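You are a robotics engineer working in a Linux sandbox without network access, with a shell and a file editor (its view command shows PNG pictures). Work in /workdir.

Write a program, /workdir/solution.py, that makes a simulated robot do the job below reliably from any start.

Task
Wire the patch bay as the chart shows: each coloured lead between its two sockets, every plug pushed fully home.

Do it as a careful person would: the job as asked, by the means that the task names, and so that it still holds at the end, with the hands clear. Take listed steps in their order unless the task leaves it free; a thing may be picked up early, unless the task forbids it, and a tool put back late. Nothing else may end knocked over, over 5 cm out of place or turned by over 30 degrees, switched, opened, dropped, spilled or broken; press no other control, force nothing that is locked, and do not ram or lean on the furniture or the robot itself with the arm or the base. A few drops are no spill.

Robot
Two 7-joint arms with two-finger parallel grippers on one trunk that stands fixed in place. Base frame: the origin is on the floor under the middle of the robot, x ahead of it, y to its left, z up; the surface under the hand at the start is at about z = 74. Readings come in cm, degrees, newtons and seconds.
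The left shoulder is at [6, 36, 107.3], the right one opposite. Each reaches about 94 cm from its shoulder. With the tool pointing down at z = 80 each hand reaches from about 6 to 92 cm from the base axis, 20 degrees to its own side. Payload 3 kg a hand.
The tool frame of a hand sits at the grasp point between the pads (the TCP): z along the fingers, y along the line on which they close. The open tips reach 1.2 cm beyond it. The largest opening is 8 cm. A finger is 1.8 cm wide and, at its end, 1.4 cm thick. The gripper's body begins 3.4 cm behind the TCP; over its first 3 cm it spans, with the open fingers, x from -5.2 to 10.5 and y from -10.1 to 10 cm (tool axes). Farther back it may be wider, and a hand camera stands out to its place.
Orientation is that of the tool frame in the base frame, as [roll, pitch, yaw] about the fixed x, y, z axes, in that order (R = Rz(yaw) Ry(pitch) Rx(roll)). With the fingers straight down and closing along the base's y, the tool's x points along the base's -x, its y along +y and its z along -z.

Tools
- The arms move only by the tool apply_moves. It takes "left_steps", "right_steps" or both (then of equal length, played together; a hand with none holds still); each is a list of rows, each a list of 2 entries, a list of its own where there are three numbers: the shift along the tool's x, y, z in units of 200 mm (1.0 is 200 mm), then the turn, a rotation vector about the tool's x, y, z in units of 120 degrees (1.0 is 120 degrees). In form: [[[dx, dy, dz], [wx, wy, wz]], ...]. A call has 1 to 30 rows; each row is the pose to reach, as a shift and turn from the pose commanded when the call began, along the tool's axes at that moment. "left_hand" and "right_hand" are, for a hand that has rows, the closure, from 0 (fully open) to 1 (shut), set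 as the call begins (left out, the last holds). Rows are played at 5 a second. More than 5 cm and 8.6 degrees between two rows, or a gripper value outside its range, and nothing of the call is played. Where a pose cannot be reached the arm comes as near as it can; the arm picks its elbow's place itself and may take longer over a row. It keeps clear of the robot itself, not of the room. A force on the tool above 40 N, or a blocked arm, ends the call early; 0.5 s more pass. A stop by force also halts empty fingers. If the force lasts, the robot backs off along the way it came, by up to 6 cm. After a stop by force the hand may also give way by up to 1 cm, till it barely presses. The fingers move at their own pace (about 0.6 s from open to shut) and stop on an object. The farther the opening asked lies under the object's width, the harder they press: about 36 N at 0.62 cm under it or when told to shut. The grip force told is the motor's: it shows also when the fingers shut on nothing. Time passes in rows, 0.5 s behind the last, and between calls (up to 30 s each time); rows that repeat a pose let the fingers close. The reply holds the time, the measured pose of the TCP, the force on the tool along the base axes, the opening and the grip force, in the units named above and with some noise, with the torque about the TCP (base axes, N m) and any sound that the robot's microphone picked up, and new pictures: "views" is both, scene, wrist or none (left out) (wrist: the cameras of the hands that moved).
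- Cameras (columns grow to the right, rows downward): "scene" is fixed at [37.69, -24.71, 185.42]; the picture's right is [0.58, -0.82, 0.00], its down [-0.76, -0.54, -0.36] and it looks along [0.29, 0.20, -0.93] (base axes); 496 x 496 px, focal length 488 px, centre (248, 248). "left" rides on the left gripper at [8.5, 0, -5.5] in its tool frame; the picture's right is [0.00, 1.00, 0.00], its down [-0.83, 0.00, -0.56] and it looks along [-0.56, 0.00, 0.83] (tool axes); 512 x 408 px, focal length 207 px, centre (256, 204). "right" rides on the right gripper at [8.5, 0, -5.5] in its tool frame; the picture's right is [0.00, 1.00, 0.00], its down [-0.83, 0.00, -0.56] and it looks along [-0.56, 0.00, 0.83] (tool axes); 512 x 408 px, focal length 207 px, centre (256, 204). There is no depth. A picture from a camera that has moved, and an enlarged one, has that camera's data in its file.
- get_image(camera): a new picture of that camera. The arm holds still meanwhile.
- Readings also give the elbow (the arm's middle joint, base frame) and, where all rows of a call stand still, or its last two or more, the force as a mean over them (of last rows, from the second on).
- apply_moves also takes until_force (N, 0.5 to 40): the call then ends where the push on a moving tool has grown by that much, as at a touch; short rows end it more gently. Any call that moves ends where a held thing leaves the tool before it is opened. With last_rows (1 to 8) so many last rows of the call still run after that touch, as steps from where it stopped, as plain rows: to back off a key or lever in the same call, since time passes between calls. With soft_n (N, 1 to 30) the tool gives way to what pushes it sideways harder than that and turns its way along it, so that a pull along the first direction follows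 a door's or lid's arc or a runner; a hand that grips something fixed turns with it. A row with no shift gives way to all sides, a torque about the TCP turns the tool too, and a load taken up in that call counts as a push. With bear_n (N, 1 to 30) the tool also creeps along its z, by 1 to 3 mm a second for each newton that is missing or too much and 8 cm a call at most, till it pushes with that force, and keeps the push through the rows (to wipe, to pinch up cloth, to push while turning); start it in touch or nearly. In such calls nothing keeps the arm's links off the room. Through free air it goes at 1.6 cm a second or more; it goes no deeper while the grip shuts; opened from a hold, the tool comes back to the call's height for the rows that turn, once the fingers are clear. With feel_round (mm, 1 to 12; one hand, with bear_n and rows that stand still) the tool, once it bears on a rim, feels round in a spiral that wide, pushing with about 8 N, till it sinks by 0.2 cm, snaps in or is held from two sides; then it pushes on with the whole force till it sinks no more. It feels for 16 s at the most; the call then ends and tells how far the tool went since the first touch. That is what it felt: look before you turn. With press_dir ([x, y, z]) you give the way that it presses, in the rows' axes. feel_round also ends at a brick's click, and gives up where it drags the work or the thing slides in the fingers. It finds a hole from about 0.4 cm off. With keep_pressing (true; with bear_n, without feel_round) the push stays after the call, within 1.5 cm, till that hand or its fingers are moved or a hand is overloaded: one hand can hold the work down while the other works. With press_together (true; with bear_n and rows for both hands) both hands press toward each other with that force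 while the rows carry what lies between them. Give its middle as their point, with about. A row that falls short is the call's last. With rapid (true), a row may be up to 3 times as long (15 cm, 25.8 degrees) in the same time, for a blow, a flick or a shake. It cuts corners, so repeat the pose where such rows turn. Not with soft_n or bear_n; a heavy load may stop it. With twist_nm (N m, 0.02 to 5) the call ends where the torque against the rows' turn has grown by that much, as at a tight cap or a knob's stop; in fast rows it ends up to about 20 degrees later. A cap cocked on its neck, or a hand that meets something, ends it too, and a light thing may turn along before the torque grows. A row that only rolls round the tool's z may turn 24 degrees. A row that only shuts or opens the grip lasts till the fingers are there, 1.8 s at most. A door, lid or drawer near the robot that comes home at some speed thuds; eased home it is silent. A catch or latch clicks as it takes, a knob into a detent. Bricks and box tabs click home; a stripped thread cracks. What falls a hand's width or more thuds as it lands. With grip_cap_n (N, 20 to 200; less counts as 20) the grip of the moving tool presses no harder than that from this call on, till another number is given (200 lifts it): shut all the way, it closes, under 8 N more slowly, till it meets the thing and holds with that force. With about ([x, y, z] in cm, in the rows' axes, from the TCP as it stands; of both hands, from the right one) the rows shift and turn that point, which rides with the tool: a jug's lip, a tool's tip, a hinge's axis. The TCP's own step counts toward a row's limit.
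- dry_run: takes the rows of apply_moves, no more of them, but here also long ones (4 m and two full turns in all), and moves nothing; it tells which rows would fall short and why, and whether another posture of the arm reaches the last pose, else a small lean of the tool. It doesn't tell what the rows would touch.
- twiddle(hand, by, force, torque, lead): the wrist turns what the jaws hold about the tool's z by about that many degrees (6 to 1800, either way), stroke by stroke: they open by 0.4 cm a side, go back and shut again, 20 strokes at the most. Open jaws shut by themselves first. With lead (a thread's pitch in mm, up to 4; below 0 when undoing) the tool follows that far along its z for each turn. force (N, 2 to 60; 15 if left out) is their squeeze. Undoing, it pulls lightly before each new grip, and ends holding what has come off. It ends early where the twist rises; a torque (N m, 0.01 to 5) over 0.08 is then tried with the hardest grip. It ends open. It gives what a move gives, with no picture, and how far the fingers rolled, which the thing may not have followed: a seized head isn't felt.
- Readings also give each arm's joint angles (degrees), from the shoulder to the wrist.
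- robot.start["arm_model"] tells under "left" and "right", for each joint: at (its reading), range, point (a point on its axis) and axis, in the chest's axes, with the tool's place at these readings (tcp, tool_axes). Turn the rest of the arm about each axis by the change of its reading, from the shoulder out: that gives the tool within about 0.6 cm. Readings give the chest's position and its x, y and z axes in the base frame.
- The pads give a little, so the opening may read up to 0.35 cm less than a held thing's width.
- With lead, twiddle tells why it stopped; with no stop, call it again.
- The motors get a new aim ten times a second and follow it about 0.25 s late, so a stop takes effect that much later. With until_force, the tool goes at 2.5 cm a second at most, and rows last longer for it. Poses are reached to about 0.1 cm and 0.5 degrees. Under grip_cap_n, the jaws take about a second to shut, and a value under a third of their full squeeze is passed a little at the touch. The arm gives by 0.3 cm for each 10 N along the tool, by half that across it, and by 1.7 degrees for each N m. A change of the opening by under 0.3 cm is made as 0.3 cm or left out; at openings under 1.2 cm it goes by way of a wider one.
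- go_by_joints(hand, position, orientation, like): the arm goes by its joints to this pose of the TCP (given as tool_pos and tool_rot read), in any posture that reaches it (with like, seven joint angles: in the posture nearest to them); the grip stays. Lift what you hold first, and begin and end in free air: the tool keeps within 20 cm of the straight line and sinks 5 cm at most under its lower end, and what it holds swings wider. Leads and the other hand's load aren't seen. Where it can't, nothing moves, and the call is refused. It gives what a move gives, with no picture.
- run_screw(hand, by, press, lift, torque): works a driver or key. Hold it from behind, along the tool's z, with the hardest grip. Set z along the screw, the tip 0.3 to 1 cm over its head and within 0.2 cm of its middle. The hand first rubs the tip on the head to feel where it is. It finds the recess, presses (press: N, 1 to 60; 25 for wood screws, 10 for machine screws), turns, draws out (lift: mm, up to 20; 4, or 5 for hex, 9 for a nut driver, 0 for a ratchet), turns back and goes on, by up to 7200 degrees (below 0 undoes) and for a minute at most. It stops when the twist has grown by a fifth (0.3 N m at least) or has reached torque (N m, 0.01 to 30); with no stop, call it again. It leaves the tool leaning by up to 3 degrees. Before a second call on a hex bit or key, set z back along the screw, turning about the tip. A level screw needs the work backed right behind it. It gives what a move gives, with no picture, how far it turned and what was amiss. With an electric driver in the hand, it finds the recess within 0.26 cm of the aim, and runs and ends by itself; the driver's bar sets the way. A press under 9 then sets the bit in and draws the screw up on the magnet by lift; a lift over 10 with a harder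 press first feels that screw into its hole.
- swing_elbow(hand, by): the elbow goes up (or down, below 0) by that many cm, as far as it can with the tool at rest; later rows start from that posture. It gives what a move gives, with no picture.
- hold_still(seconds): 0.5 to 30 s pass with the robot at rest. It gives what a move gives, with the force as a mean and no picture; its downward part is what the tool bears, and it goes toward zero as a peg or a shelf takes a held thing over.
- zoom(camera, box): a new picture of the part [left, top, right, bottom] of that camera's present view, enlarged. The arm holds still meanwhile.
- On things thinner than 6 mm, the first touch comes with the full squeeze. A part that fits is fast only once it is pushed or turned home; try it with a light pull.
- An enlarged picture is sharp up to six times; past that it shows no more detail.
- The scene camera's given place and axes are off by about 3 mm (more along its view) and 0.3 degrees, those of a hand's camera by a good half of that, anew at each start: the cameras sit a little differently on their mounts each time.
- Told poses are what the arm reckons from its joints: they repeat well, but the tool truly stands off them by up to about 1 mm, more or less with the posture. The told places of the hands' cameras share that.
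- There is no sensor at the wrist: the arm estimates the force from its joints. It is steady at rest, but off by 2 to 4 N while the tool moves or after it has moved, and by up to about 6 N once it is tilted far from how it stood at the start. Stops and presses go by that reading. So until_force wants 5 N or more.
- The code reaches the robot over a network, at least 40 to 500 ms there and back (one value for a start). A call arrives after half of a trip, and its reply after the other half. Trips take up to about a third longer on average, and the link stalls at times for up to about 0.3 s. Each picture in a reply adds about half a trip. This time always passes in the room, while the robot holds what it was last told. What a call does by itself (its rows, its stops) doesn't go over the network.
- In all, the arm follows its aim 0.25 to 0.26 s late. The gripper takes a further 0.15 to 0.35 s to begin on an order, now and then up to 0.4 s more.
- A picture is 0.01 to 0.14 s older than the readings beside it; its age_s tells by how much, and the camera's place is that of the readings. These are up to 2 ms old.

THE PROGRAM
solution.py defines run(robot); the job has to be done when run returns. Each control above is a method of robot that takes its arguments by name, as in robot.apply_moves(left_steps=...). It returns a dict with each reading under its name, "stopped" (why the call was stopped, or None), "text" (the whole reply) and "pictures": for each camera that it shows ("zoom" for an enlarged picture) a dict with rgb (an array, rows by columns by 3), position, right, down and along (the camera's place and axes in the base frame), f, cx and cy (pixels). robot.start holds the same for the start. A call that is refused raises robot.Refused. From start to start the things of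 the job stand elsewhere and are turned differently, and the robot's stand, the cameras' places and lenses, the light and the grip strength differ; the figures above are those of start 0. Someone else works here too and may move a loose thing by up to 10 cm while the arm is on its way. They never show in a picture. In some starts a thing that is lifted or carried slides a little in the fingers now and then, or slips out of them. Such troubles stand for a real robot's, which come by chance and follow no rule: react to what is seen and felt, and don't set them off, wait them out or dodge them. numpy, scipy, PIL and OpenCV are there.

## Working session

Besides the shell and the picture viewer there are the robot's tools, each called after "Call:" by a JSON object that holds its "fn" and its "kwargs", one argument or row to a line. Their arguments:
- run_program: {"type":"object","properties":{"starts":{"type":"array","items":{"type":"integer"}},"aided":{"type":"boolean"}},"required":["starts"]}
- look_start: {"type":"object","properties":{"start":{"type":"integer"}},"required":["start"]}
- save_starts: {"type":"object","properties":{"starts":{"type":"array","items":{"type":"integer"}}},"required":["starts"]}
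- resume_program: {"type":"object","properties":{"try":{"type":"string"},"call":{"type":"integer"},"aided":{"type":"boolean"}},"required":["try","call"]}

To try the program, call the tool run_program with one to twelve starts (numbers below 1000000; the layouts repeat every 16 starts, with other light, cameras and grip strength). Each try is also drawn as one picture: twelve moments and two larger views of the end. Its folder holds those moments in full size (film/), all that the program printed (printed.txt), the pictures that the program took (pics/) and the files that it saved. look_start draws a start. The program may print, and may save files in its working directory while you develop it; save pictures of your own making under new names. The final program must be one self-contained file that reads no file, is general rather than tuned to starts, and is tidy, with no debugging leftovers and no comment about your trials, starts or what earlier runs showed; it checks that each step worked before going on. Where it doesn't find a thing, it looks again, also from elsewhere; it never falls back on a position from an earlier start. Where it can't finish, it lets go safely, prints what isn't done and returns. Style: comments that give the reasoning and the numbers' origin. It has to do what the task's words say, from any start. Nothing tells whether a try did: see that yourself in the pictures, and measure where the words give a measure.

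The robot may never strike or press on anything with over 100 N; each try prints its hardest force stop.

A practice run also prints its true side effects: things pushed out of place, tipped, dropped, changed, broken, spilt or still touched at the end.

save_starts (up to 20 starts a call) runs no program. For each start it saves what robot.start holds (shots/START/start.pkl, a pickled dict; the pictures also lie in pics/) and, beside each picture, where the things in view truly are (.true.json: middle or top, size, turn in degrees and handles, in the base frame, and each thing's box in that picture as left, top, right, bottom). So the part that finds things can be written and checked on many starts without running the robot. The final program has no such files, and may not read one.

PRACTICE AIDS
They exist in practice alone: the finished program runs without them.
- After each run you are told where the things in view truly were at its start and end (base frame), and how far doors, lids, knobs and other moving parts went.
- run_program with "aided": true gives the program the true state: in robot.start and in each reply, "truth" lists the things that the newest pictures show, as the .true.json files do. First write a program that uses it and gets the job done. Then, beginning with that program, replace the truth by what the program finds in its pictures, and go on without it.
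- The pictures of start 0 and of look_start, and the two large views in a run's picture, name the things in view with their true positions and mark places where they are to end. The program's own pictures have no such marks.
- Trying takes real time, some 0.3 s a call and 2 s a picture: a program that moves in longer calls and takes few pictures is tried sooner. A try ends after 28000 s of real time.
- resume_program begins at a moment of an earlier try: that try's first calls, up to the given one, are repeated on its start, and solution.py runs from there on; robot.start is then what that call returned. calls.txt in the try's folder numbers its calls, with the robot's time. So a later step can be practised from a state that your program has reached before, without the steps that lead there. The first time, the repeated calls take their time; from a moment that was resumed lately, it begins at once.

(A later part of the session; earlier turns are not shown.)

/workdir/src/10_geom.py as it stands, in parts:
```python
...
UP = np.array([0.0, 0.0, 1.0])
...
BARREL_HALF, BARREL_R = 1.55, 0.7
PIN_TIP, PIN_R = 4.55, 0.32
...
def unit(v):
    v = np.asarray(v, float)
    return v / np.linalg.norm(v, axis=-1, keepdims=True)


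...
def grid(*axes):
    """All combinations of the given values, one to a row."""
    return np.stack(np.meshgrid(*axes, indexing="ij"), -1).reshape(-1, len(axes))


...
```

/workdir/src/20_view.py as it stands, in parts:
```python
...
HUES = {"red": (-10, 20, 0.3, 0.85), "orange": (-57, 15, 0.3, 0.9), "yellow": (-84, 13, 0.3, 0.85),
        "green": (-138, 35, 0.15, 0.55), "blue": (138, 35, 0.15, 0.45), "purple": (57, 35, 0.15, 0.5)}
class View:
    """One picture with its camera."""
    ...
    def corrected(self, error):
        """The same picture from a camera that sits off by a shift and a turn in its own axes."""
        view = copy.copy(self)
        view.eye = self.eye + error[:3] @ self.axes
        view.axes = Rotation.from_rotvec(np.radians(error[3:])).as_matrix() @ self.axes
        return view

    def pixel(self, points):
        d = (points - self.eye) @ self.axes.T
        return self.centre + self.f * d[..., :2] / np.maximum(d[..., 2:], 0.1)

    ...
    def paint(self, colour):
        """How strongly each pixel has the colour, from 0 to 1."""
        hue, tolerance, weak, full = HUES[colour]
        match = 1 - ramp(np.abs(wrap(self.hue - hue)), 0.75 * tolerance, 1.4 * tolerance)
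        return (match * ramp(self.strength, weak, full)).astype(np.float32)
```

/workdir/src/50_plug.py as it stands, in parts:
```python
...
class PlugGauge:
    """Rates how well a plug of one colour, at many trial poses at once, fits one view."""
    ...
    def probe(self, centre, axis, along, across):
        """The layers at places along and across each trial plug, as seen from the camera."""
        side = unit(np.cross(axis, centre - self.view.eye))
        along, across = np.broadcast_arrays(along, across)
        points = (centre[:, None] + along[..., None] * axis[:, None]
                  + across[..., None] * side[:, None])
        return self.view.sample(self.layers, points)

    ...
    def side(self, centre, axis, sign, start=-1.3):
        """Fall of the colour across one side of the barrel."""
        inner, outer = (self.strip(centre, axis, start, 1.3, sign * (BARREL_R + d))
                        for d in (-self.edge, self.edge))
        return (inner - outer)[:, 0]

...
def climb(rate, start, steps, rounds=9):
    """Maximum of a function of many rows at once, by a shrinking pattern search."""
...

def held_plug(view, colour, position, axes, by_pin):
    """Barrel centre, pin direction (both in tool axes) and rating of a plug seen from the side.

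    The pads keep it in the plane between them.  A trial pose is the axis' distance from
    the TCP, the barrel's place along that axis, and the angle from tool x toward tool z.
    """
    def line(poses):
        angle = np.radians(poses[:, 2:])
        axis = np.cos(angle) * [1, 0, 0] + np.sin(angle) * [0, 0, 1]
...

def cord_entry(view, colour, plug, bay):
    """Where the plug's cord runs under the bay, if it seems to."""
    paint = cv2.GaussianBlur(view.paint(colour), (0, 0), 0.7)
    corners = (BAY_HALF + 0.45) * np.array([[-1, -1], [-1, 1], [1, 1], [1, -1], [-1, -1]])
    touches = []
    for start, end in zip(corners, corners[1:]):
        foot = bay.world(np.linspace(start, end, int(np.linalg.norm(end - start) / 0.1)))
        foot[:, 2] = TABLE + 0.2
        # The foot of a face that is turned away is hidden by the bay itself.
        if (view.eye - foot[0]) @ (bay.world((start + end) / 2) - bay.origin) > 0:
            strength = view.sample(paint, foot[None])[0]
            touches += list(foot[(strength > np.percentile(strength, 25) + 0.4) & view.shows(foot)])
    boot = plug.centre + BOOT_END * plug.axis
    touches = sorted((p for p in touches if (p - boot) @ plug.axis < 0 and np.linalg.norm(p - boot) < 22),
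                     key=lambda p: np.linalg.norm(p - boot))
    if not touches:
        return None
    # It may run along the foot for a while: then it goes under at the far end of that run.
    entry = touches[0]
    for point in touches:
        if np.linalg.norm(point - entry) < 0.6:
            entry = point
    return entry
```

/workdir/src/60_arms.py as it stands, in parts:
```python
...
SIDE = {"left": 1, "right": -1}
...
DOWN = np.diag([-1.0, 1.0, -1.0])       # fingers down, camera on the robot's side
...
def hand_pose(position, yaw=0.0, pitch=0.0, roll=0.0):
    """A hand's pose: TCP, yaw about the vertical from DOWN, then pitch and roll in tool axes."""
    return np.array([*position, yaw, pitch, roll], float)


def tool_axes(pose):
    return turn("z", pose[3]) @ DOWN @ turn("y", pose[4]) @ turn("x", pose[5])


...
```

View /workdir/v/a.png

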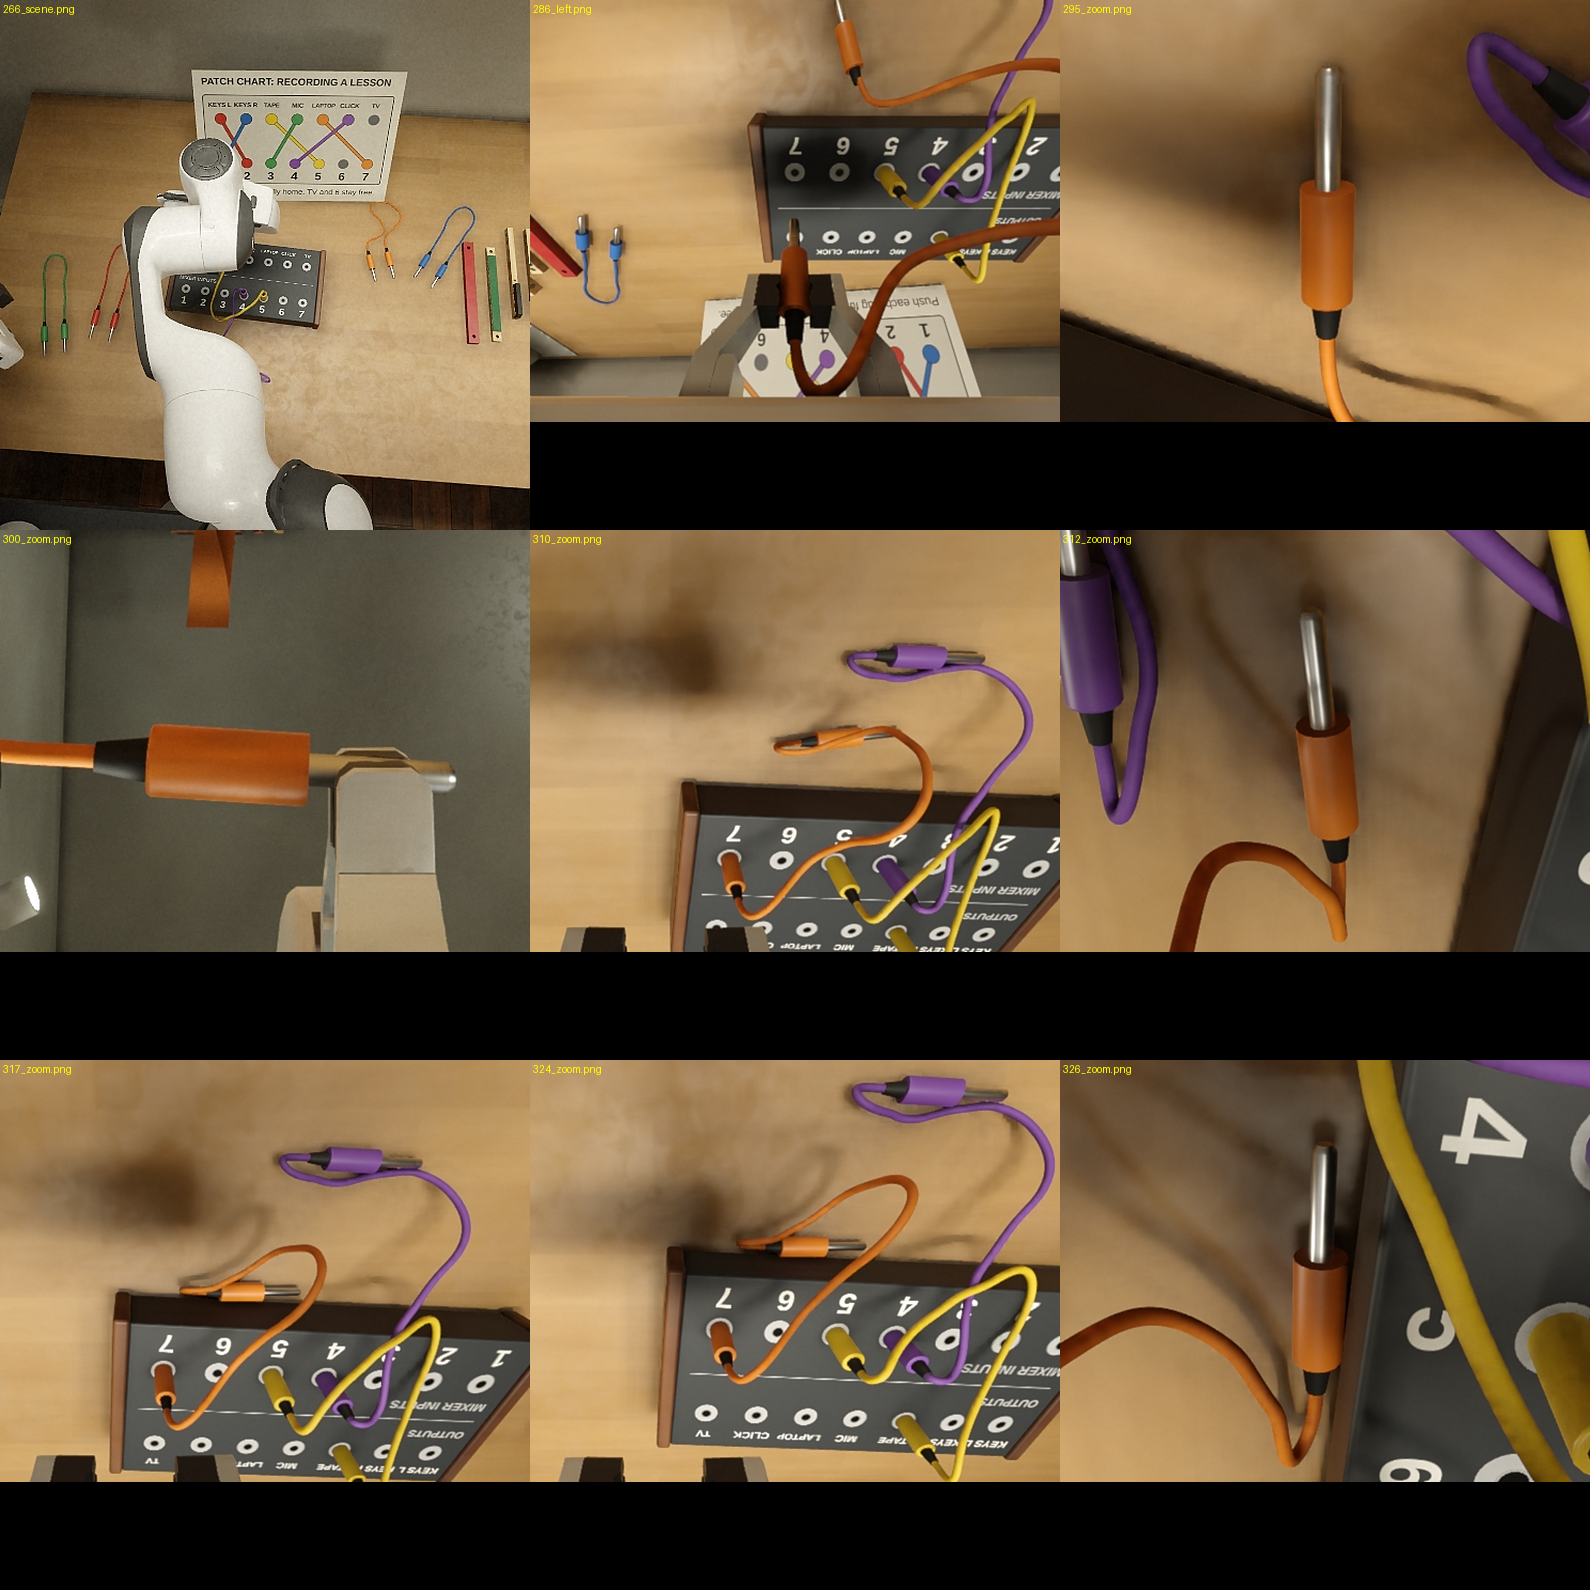

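```bash
cd /workdir && cat runs/014_start16/pics/039_zoom.json; echo; ls runs/014_start21/pics | grep png | tr '\n' ' '; head -30 t4.py; cat > t5.py <<'EOF'
import json, glob, sys, numpy as np
from PIL import Image
exec(open('solution.py').read())
def say(*a): pass
def load(f):
    j=json.load(open(f[:-4]+'.json')); j['rgb']=np.array(Image.open(f).convert('RGB')); return j
for run in ('014_start16','014_start21'):
    for f in sorted(glob.glob(f'runs/{run}/pics/*zoom.png')):
        j=load(f)
        if abs(j['along'][2])<0.3: print(f, np.round(j['position'],1), np.round(j['along'],2), j['f'])
EOF
python t5.py
```

```text
{"position": [41.1, 18.09, 93.78], "right": [1.0, 0.0026, -0.0015], "down": [0.0019, -0.1877, 0.9822], "along": [0.0022, -0.9822, -0.1877], "f": 1081.5, "cx": 263.8, "cy": -141.2, "age_s": 0.113}
000_left.png 000_right.png 000_scene.png 003_left.png 004_right.png 006_left.png 007_right.png 010_left.png 011_right.png 013_zoom.png 016_zoom.png 017_zoom.png 019_zoom.png 022_zoom.png 031_zoom.png 048_zoom.png 052_zoom.png 060_zoom.png 063_zoom.png 069_zoom.png 073_zoom.png 081_zoom.png 084_zoom.png 090_zoom.png 094_zoom.png 100_zoom.png 103_zoom.png 111_zoom.png 114_zoom.png 120_zoom.png 124_zoom.png 130_zoom.png 133_zoom.png 140_zoom.png 143_zoom.png 148_zoom.png 152_zoom.png 156_scene.png 158_zoom.png 160_zoom.png 169_zoom.png 176_zoom.png 178_right.png 190_zoom.png 192_zoom.png 200_zoom.png 207_zoom.png 209_right.png 216_zoom.png 218_zoom.png 223_zoom.png 226_zoom.png 231_zoom.png 233_zoom.png 239_zoom.png 241_zoom.png 246_zoom.png 248_zoom.png 254_zoom.png 256_zoom.png 258_scene.png 260_zoom.png 262_zoom.png 269_zoom.png 276_zoom.png 278_left.png 284_zoom.png 287_zoom.png 292_zoom.png 294_zoom.png 299_zoom.png 302_zoom.png 307_zoom.png 309_zoom.png 314_zoom.png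 317_zoom.png 322_zoom.png 328_zoom.png 330_right.png 336_scene.png 338_zoom.png 340_zoom.png 353_zoom.png 355_zoom.png 366_zoom.png 369_zoom.png 383_zoom.png 385_zoom.png 393_zoom.png 401_zoom.png 403_zoom.png 421_zoom.png 423_zoom.png import glob,pickle,time
exec(''.join(open(f).read() for f in sorted(glob.glob('src/[12345]*.py'))))
np.set_printoptions(precision=2,suppress=True,linewidth=170)
from PIL import Image
ims=[]
for s in range(16,28):
  for h,cols in (('left',('purple','red','green')),('right',('yellow','orange','blue'))):
    L=lambda n: View(pickle.load(open(f'runs/009_start{s}/{h}_{n}.pkl','rb')))
    bay,n=search_bay(L('bay'),Bay([65,-3,79,0,0,0]),ring_marks())
    v=L('side'); near=v.at_height(np.array([256,204]),74.7); im=cv2.resize(pickle.load(open(f'runs/009_start{s}/{h}_side.pkl','rb'))['rgb'],None,fx=2,fy=2); any_=False
    for c in cols:
        for p in find_plugs(v,c,near):
            if p.rating>.45:
                e=cord_entry(v,c,p,bay)
                if e is not None:
                    any_=True; cv2.line(im,tuple((v.pixel(p.centre)*2+.5).astype(int)),tuple((v.pixel(e)*2+.5).astype(int)),(255,255,255),1)
    if any_:
        cv2.putText(im,str(s),(20 if h=='left' else 540,230),0,1,(255,255,0),2)
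        ims.append(im[200:640,:500] if h=='left' else im[200:640,524:])
while len(ims)%4: ims.append(ims[0]*0)
Image.fromarray(np.vstack([np.hstack(ims[i:i+4]) for i in range(0,len(ims),4)])).save('v/a.png')
runs/014_start16/pics/031_zoom.png [ 43.2 -26.8  92.3] [-0.    0.98 -0.19] 1091.3
runs/014_start16/pics/039_zoom.png [41.1 18.1 93.8] [ 0.   -0.98 -0.19] 1081.5
runs/014_start16/pics/066_zoom.png [ 50.1 -31.3  92.4] [ 0.    0.98 -0.18] 1091.3
runs/014_start16/pics/091_zoom.png [ 50.2 -31.2  92.5] [-0.    0.98 -0.19] 1091.3
runs/014_start16/pics/099_zoom.png [48.  13.6 93.7] [-0.   -0.98 -0.19] 1081.5
runs/014_start16/pics/117_zoom.png [ 50.3 -31.2  92.4] [ 0.    0.98 -0.19] 1081.5
runs/014_start16/pics/140_zoom.png [ 50.2 -31.2  92.4] [-0.    0.98 -0.18] 1081.5
runs/014_start16/pics/147_zoom.png [48.2 13.6 93.8] [ 0.   -0.98 -0.19] 1091.3
runs/014_start16/pics/164_zoom.png [ 50.2 -31.3  92.4] [ 0.    0.98 -0.19] 1091.3
runs/014_start16/pics/171_zoom.png [48.2 13.6 93.6] [-0.   -0.98 -0.18] 1081.5
runs/014_start16/pics/188_zoom.png [ 50.1 -31.4  92.3] [ 0.    0.98 -0.19] 1081.5
runs/014_start16/pics/195_zoom.png [47.9 13.5 93.8] [-0.   -0.98 -0.19] 1081.5
runs/014_start16/pics/214_zoom.png [43.2 24.  92.5] [ 0.   -0.98 -0.19] 1095.5
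runs/014_start16/pics/220_zoom.png [ 41.  -21.1  93.9] [-0.    0.98 -0.19] 1091.3
runs/014_start16/pics/252_zoom.png [ 50.  -27.2  92.4] [ 0.    0.98 -0.19] 1091.3
runs/014_start16/pics/258_zoom.png [47.9 17.8 93.8] [-0.   -0.98 -0.19] 1091.3
runs/014_start16/pics/277_zoom.png [47.3  4.8 92.5] [-0.   -0.98 -0.19] 1091.3
runs/014_start16/pics/284_zoom.png [ 45.  -40.1  93.7] [ 0.    0.98 -0.19] 1080.2
runs/014_start16/pics/300_zoom.png [ 49.5 -35.3  92.4] [ 0.    0.98 -0.19] 1091.3
runs/014_start16/pics/306_zoom.png [47.4  9.6 93.6] [-0.01 -0.98 -0.18] 1091.3
runs/014_start21/pics/031_zoom.png [ 45.3 -24.1  92.2] [ 0.    0.98 -0.19] 1081.5
runs/014_start21/pics/169_zoom.png [ 49.2 -28.3  92.4] [ 0.    0.98 -0.19] 1102.7
runs/014_start21/pics/176_zoom.png [47.1 16.8 93.7] [-0.   -0.98 -0.19] 1091.3
runs/014_start21/pics/200_zoom.png [ 49.2 -28.2  92.3] [ 0.    0.98 -0.19] 1091.3
runs/014_start21/pics/207_zoom.png [47.  16.5 93.7] [-0.01 -0.98 -0.19] 1091.3
runs/014_start21/pics/269_zoom.png [45.2  6.5 92.3] [-0.   -0.98 -0.19] 1091.3
runs/014_start21/pics/276_zoom.png [ 43.1 -38.3  93.8] [-0.    0.98 -0.19] 1081.5
runs/014_start21/pics/322_zoom.png [ 54.8 -32.   92.3] [ 0.    0.98 -0.19] 1081.5
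runs/014_start21/pics/328_zoom.png [52.8 12.8 93.2] [-0.   -0.98 -0.19] 1091.3
```

```bash
cd /workdir && python - <<'EOF'
s=open('src/50_plug.py').read()
a=s.index('def held_plug'); b=s.index('def cord_entry')
new='''def outline_points(pieces):
    """Rows (along, across, normal along, normal across) on both halves of straight pieces of outline."""
    rows = []
    for start, end, count in pieces:
        along, across = unit(np.subtract(end, start))
        rows += [[a, sign * c, -across, sign * along] for a, c in np.linspace(start, end, count) for sign in (1, -1)]
    return np.array(rows)


# What shows of a plug beside the fingers, when they hold its pin and when they hold its barrel.
REAR_OUTLINE = outline_points([((-2.5, 0.28), (-1.8, 0.38), 3), ((-BARREL_HALF, 0.55), (-BARREL_HALF, 0.6), 2),
                               ((-1.35, BARREL_R), (1.35, BARREL_R), 8), ((BARREL_HALF, 0.6), (BARREL_HALF, 0.45), 2)])
FRONT_OUTLINE = outline_points([((0.55, BARREL_R), (1.35, BARREL_R), 4), ((BARREL_HALF, 0.6), (BARREL_HALF, 0.45), 2),
                                ((1.9, PIN_R), (4.2, PIN_R), 8), ((PIN_TIP, 0.15), (PIN_TIP, 0.05), 2)])


def held_plug(view, colour, position, axes, by_pin):
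    """Barrel centre, pin direction (both in tool axes) and rating of a plug seen from the side.

    The pads keep it in the plane between them.  A trial pose is the axis' distance from
    the TCP, the barrel's place along that axis, and the angle from tool x toward tool z.
    """
    outline = REAR_OUTLINE if by_pin else FRONT_OUTLINE

    def line(poses):
        angle = np.radians(poses[:, 2:])
        axis = np.cos(angle) * [1, 0, 0] + np.sin(angle) * [0, 0, 1]
        return poses[:, :1] * np.cross(axis, [0, 1, 0]) + poses[:, 1:2] * axis, axis

    def rate(gauge, poses):
        centre, axis = line(poses)
        inner, outer, beyond = (
            gauge.probe(position + centre @ axes.T, axis @ axes.T, *(outline[:, :2] + out * outline[:, 2:]).T)
            for out in gauge.edge * np.array([-1, 1, 3]))
        # Any step counts alike, or the pin's glint would outweigh its outline; outside all is even.
        step, unevenness = (np.tanh(np.linalg.norm((a - b)[..., 1:], axis=2) / 0.12)
                            for a, b in ((inner, outer), (outer, beyond)))
        barrel = np.abs(outline[:, 0]) <= BARREL_HALF
        return (0.7 * (step - 0.7 * unevenness).mean(1) + 0.3 * (inner - outer)[:, barrel, 0].mean(1))

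    if by_pin:
        trials = grid(np.arange(-1.0, 1.5, 0.15), np.arange(-5.2, -0.5, 0.15), np.arange(-105, 61, 4))
    else:
        trials = grid(np.arange(-1.2, 1.3, 0.15), np.arange(0.2, 3.2, 0.15), np.arange(45, 136, 3))
    rough, fine = (PlugGauge(view, colour, position, edge) for edge in (0.14, 0.07))
    ratings = np.concatenate([rate(rough, part) for part in np.array_split(trials, 4)])
    pose = climb(lambda poses: rate(fine, poses), trials[ratings.argmax()], [0.06, 0.06, 1.5])
    centre, axis = line(pose[None])
    say('held', pose, rate(fine, pose[None]))  #DBG
    return centre[0], axis[0], rate(fine, pose[None])[0]


'''
open('src/50_plug.py','w').write(s[:a]+new+s[b:])
EOF
cat > t5.py <<'EOF'
import json, glob, sys, time, numpy as np
from PIL import Image
exec(''.join(open(f).read() for f in sorted(glob.glob('src/[123456]*.py'))))
np.set_printoptions(precision=2,suppress=True,linewidth=170)
def say(*a): print(*a, end=' ')
def load(f):
    j=json.load(open(f[:-4]+'.json')); j['rgb']=np.array(Image.open(f).convert('RGB')); return j
ERR={'014_start16':{'left':[-0.03,-0.15,0.19,0.03,-0.11,-0.13],'right':[0.05,0.01,0.07,0.1,0.01,0.18]},'014_start21':{'left':[0.09,0.23,-0.16,0,-0.16,0.05],'right':[0.02,0,-0.06,0.03,-0.2,0.02]}}
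ims=[]
for run in ERR:
    for f in sorted(glob.glob(f'runs/{run}/pics/*zoom.png')):
        j=load(f)
        if abs(j['along'][2])>0.3: continue
        hand='left' if j['along'][1]<0 else 'right'
        by_pin=j['position'][2]<92.9
        v=View(j); R=tool_axes(hand_pose([0,0,0],-90*SIDE[hand],-45))
        tcp=v.eye-R@[8.5,0,-5.5]; target=tcp-[0,14*SIDE[hand],-1]
        pos=target-[2.2,0,-1.6] if by_pin else target+3.2*UP
        v=v.corrected(np.array(ERR[run][hand]))
        colour=max(HUES,key=lambda c:v.paint(c)[130:330,100:350].sum())
        t=time.time(); print(f[9:], colour, by_pin, end=' ')
        c,a,r=held_plug(v,colour,pos,DOWN,by_pin); print(round(time.time()-t,2))
        im=j['rgb'].copy(); O=REAR_OUTLINE if by_pin else FRONT_OUTLINE
        C=pos+DOWN@c; A=DOWN@a; S=unit(np.cross(A,C-v.eye))
        for u in v.pixel(C+O[:,:1]*A+O[:,1:2]*S): cv2.circle(im,tuple((u+.5).astype(int)),2,(0,255,255),-1)
        ims.append(cv2.resize(im[30:380,30:430],(266,233),interpolation=cv2.INTER_AREA))
while len(ims)%6: ims.append(ims[0]*0)
Image.fromarray(np.vstack([np.hstack(ims[i:i+6]) for i in range(0,len(ims),6)])).save('v/a.png')
EOF
python t5.py
```

```text
start16/pics/031_zoom.png purple True held [  0.69  -3.14 -31.28] [0.67] 0.34
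start16/pics/039_zoom.png purple False held [-0.03  1.12 90.4 ] [0.6] 0.15
start16/pics/066_zoom.png purple True held [ 0.76 -3.04 -0.08] [0.69] 0.32
start16/pics/091_zoom.png purple True held [ 1.06 -3.09  0.14] [0.67] 0.3
start16/pics/099_zoom.png purple False held [-0.04  1.3  88.9 ] [0.52] 0.14
start16/pics/117_zoom.png purple True held [ 0.88 -3.05 -0.01] [0.65] 0.28
start16/pics/140_zoom.png purple True held [ 0.42 -3.19 -3.46] [0.56] 0.29
start16/pics/147_zoom.png purple False held [ -0.98   1.44 112.5 ] [0.39] 0.14
start16/pics/164_zoom.png purple True held [ 0.37 -3.18 -1.56] [0.6] 0.3
start16/pics/171_zoom.png purple False held [-0.18  1.16 88.72] [0.44] 0.14
start16/pics/188_zoom.png purple True held [ 0.4  -3.21 -0.21] [0.66] 0.29
start16/pics/195_zoom.png purple False held [ 0.11  1.25 88.74] [0.43] 0.13
start16/pics/214_zoom.png yellow True held [ 0.84 -3.22 -0.3 ] [0.73] 0.29
start16/pics/220_zoom.png yellow False held [ 0.    1.47 89.21] [0.75] 0.14
start16/pics/252_zoom.png yellow True held [ 1.12 -3.13  2.78] [0.68] 0.3
start16/pics/258_zoom.png yellow False held [ 0.02  1.35 89.57] [0.6] 0.15
start16/pics/277_zoom.png orange True held [ 0.74 -3.04 -1.  ] [0.66] 0.29
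start16/pics/284_zoom.png orange False held [ 0.02  1.42 88.25] [0.8] 0.14
start16/pics/300_zoom.png orange True held [ 1.11 -3.16 -3.43] [0.65] 0.29
start16/pics/306_zoom.png orange False held [-1.19  2.95 66.4 ] [0.13] 0.16
start21/pics/031_zoom.png red True held [ 0.48 -2.83 -0.41] [0.69] 0.29
start21/pics/169_zoom.png purple True held [ 0.95 -3.05 -0.14] [0.7] 0.31
start21/pics/176_zoom.png purple False held [-0.13  1.23 90.78] [0.54] 0.15
start21/pics/200_zoom.png purple True held [ 0.82 -3.03 -1.26] [0.64] 0.3
start21/pics/207_zoom.png purple False held [-0.05  1.03 89.49] [0.64] 0.15
start21/pics/269_zoom.png yellow True held [ 0.53 -3.   -0.75] [0.64] 0.3
start21/pics/276_zoom.png yellow False held [-0.09  1.48 89.4 ] [0.75] 0.15
start21/pics/322_zoom.png yellow True held [ 1.44 -3.18 -4.1 ] [0.67] 0.3
start21/pics/328_zoom.png yellow False held [ 0.01  1.36 93.26] [0.55] 0.15
```

View /workdir/v/a.png

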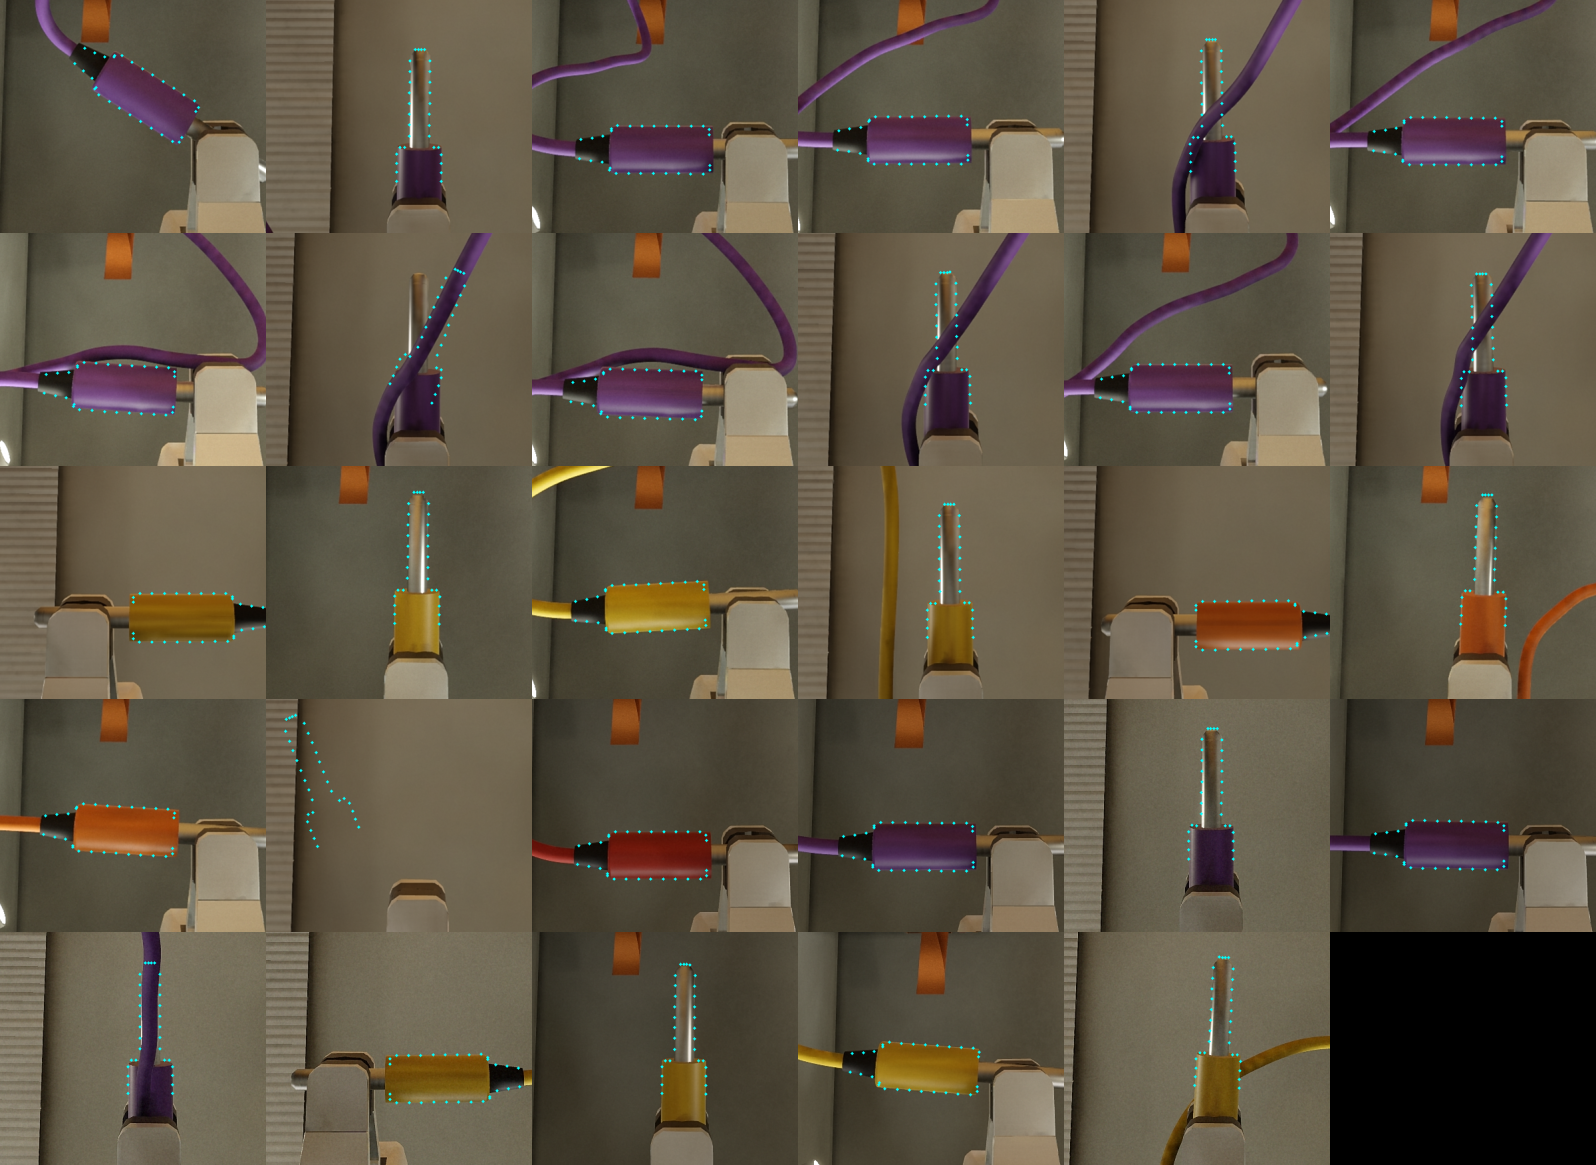

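```bash
cd /workdir && python - <<'EOF'
s=open('src/50_plug.py').read()
s=s.replace('''        barrel = np.abs(outline[:, 0]) <= BARREL_HALF
        return (0.7 * (step - 0.7 * unevenness).mean(1) + 0.3 * (inner - outer)[:, barrel, 0].mean(1))
''','''        barrel = np.abs(outline[:, 0]) <= BARREL_HALF
        # Only the barrel has the colour: elsewhere it is the cord, crossing in front.
        step *= np.where(barrel, 1, 1 - inner[..., 0])
        return (0.7 * (step - 0.7 * unevenness).mean(1) + 0.3 * (inner - outer)[:, barrel, 0].mean(1)
                - 0.002 * np.abs(poses[:, 2] - (0 if by_pin else 90)))
''')
s=s.replace('''    touches = sorted((p for p in touches if (p - boot) @ plug.axis < 0 and np.linalg.norm(p - boot) < 22),
                     key=lambda p: np.linalg.norm(p - boot))
    if not touches:
        return None
    # It may run along the foot for a while: then it goes under at the far end of that run.
    entry = touches[0]
''','''    touches = sorted((p for p in touches if (p - boot) @ plug.axis < 0 and np.linalg.norm(p - boot) < 22),
                     key=lambda p: np.linalg.norm(p - boot))
    if not touches:
        return None
    # Of the lead's two halves, this plug's is the one more in line with it.
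    entry = min(touches, key=lambda p: np.linalg.norm(p - boot) + 3 * abs(np.cross(p - boot, plug.axis)[2]))
    # It may run along the foot for a while: then it goes under at the far end of that run.
''')
s=s.replace('''        if np.linalg.norm(point - entry) < 0.6:
            entry = point''','''        if np.linalg.norm(point - entry) < 0.6 and np.linalg.norm(point - boot) > np.linalg.norm(entry - boot):
            entry = point''')
open('src/50_plug.py','w').write(s)
EOF
python t5.py | awk '{print $1,$2,$3,$5,$6,$7,$8,$9,$10}' | grep False; python t4.py
```

```text
start16/pics/039_zoom.png purple False [-0.03 1.12 90.4 ] [0.6] 0.14
start16/pics/099_zoom.png purple False [-0.05 1.31 89.01] [0.46] 0.15 
start16/pics/147_zoom.png purple False [ 0.03 1.35 90.66] [0.46] 0.14
start16/pics/171_zoom.png purple False [-0.2 1.16 88.97] [0.37] 0.14 
start16/pics/195_zoom.png purple False [ 0.1 1.23 88.84] [0.34] 0.15
start16/pics/220_zoom.png yellow False [ 0. 1.48 89.16] [0.75] 0.15
start16/pics/258_zoom.png yellow False [ 0.02 1.38 89.68] [0.6] 0.15
start16/pics/284_zoom.png orange False [ 0.02 1.43 88.18] [0.78] 0.15
start16/pics/306_zoom.png orange False [ 0.01 0.35 91.74] [0.08] 0.15
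start21/pics/176_zoom.png purple False [-0.13 1.23 90.78] [0.54] 0.14 
start21/pics/207_zoom.png purple False [-0.06 1.01 89.6 ] [0.5] 0.15
start21/pics/276_zoom.png yellow False [-0.09 1.48 89.4 ] [0.75] 0.15
start21/pics/328_zoom.png yellow False [ 0.02 1.36 93.15] [0.54] 0.14
```

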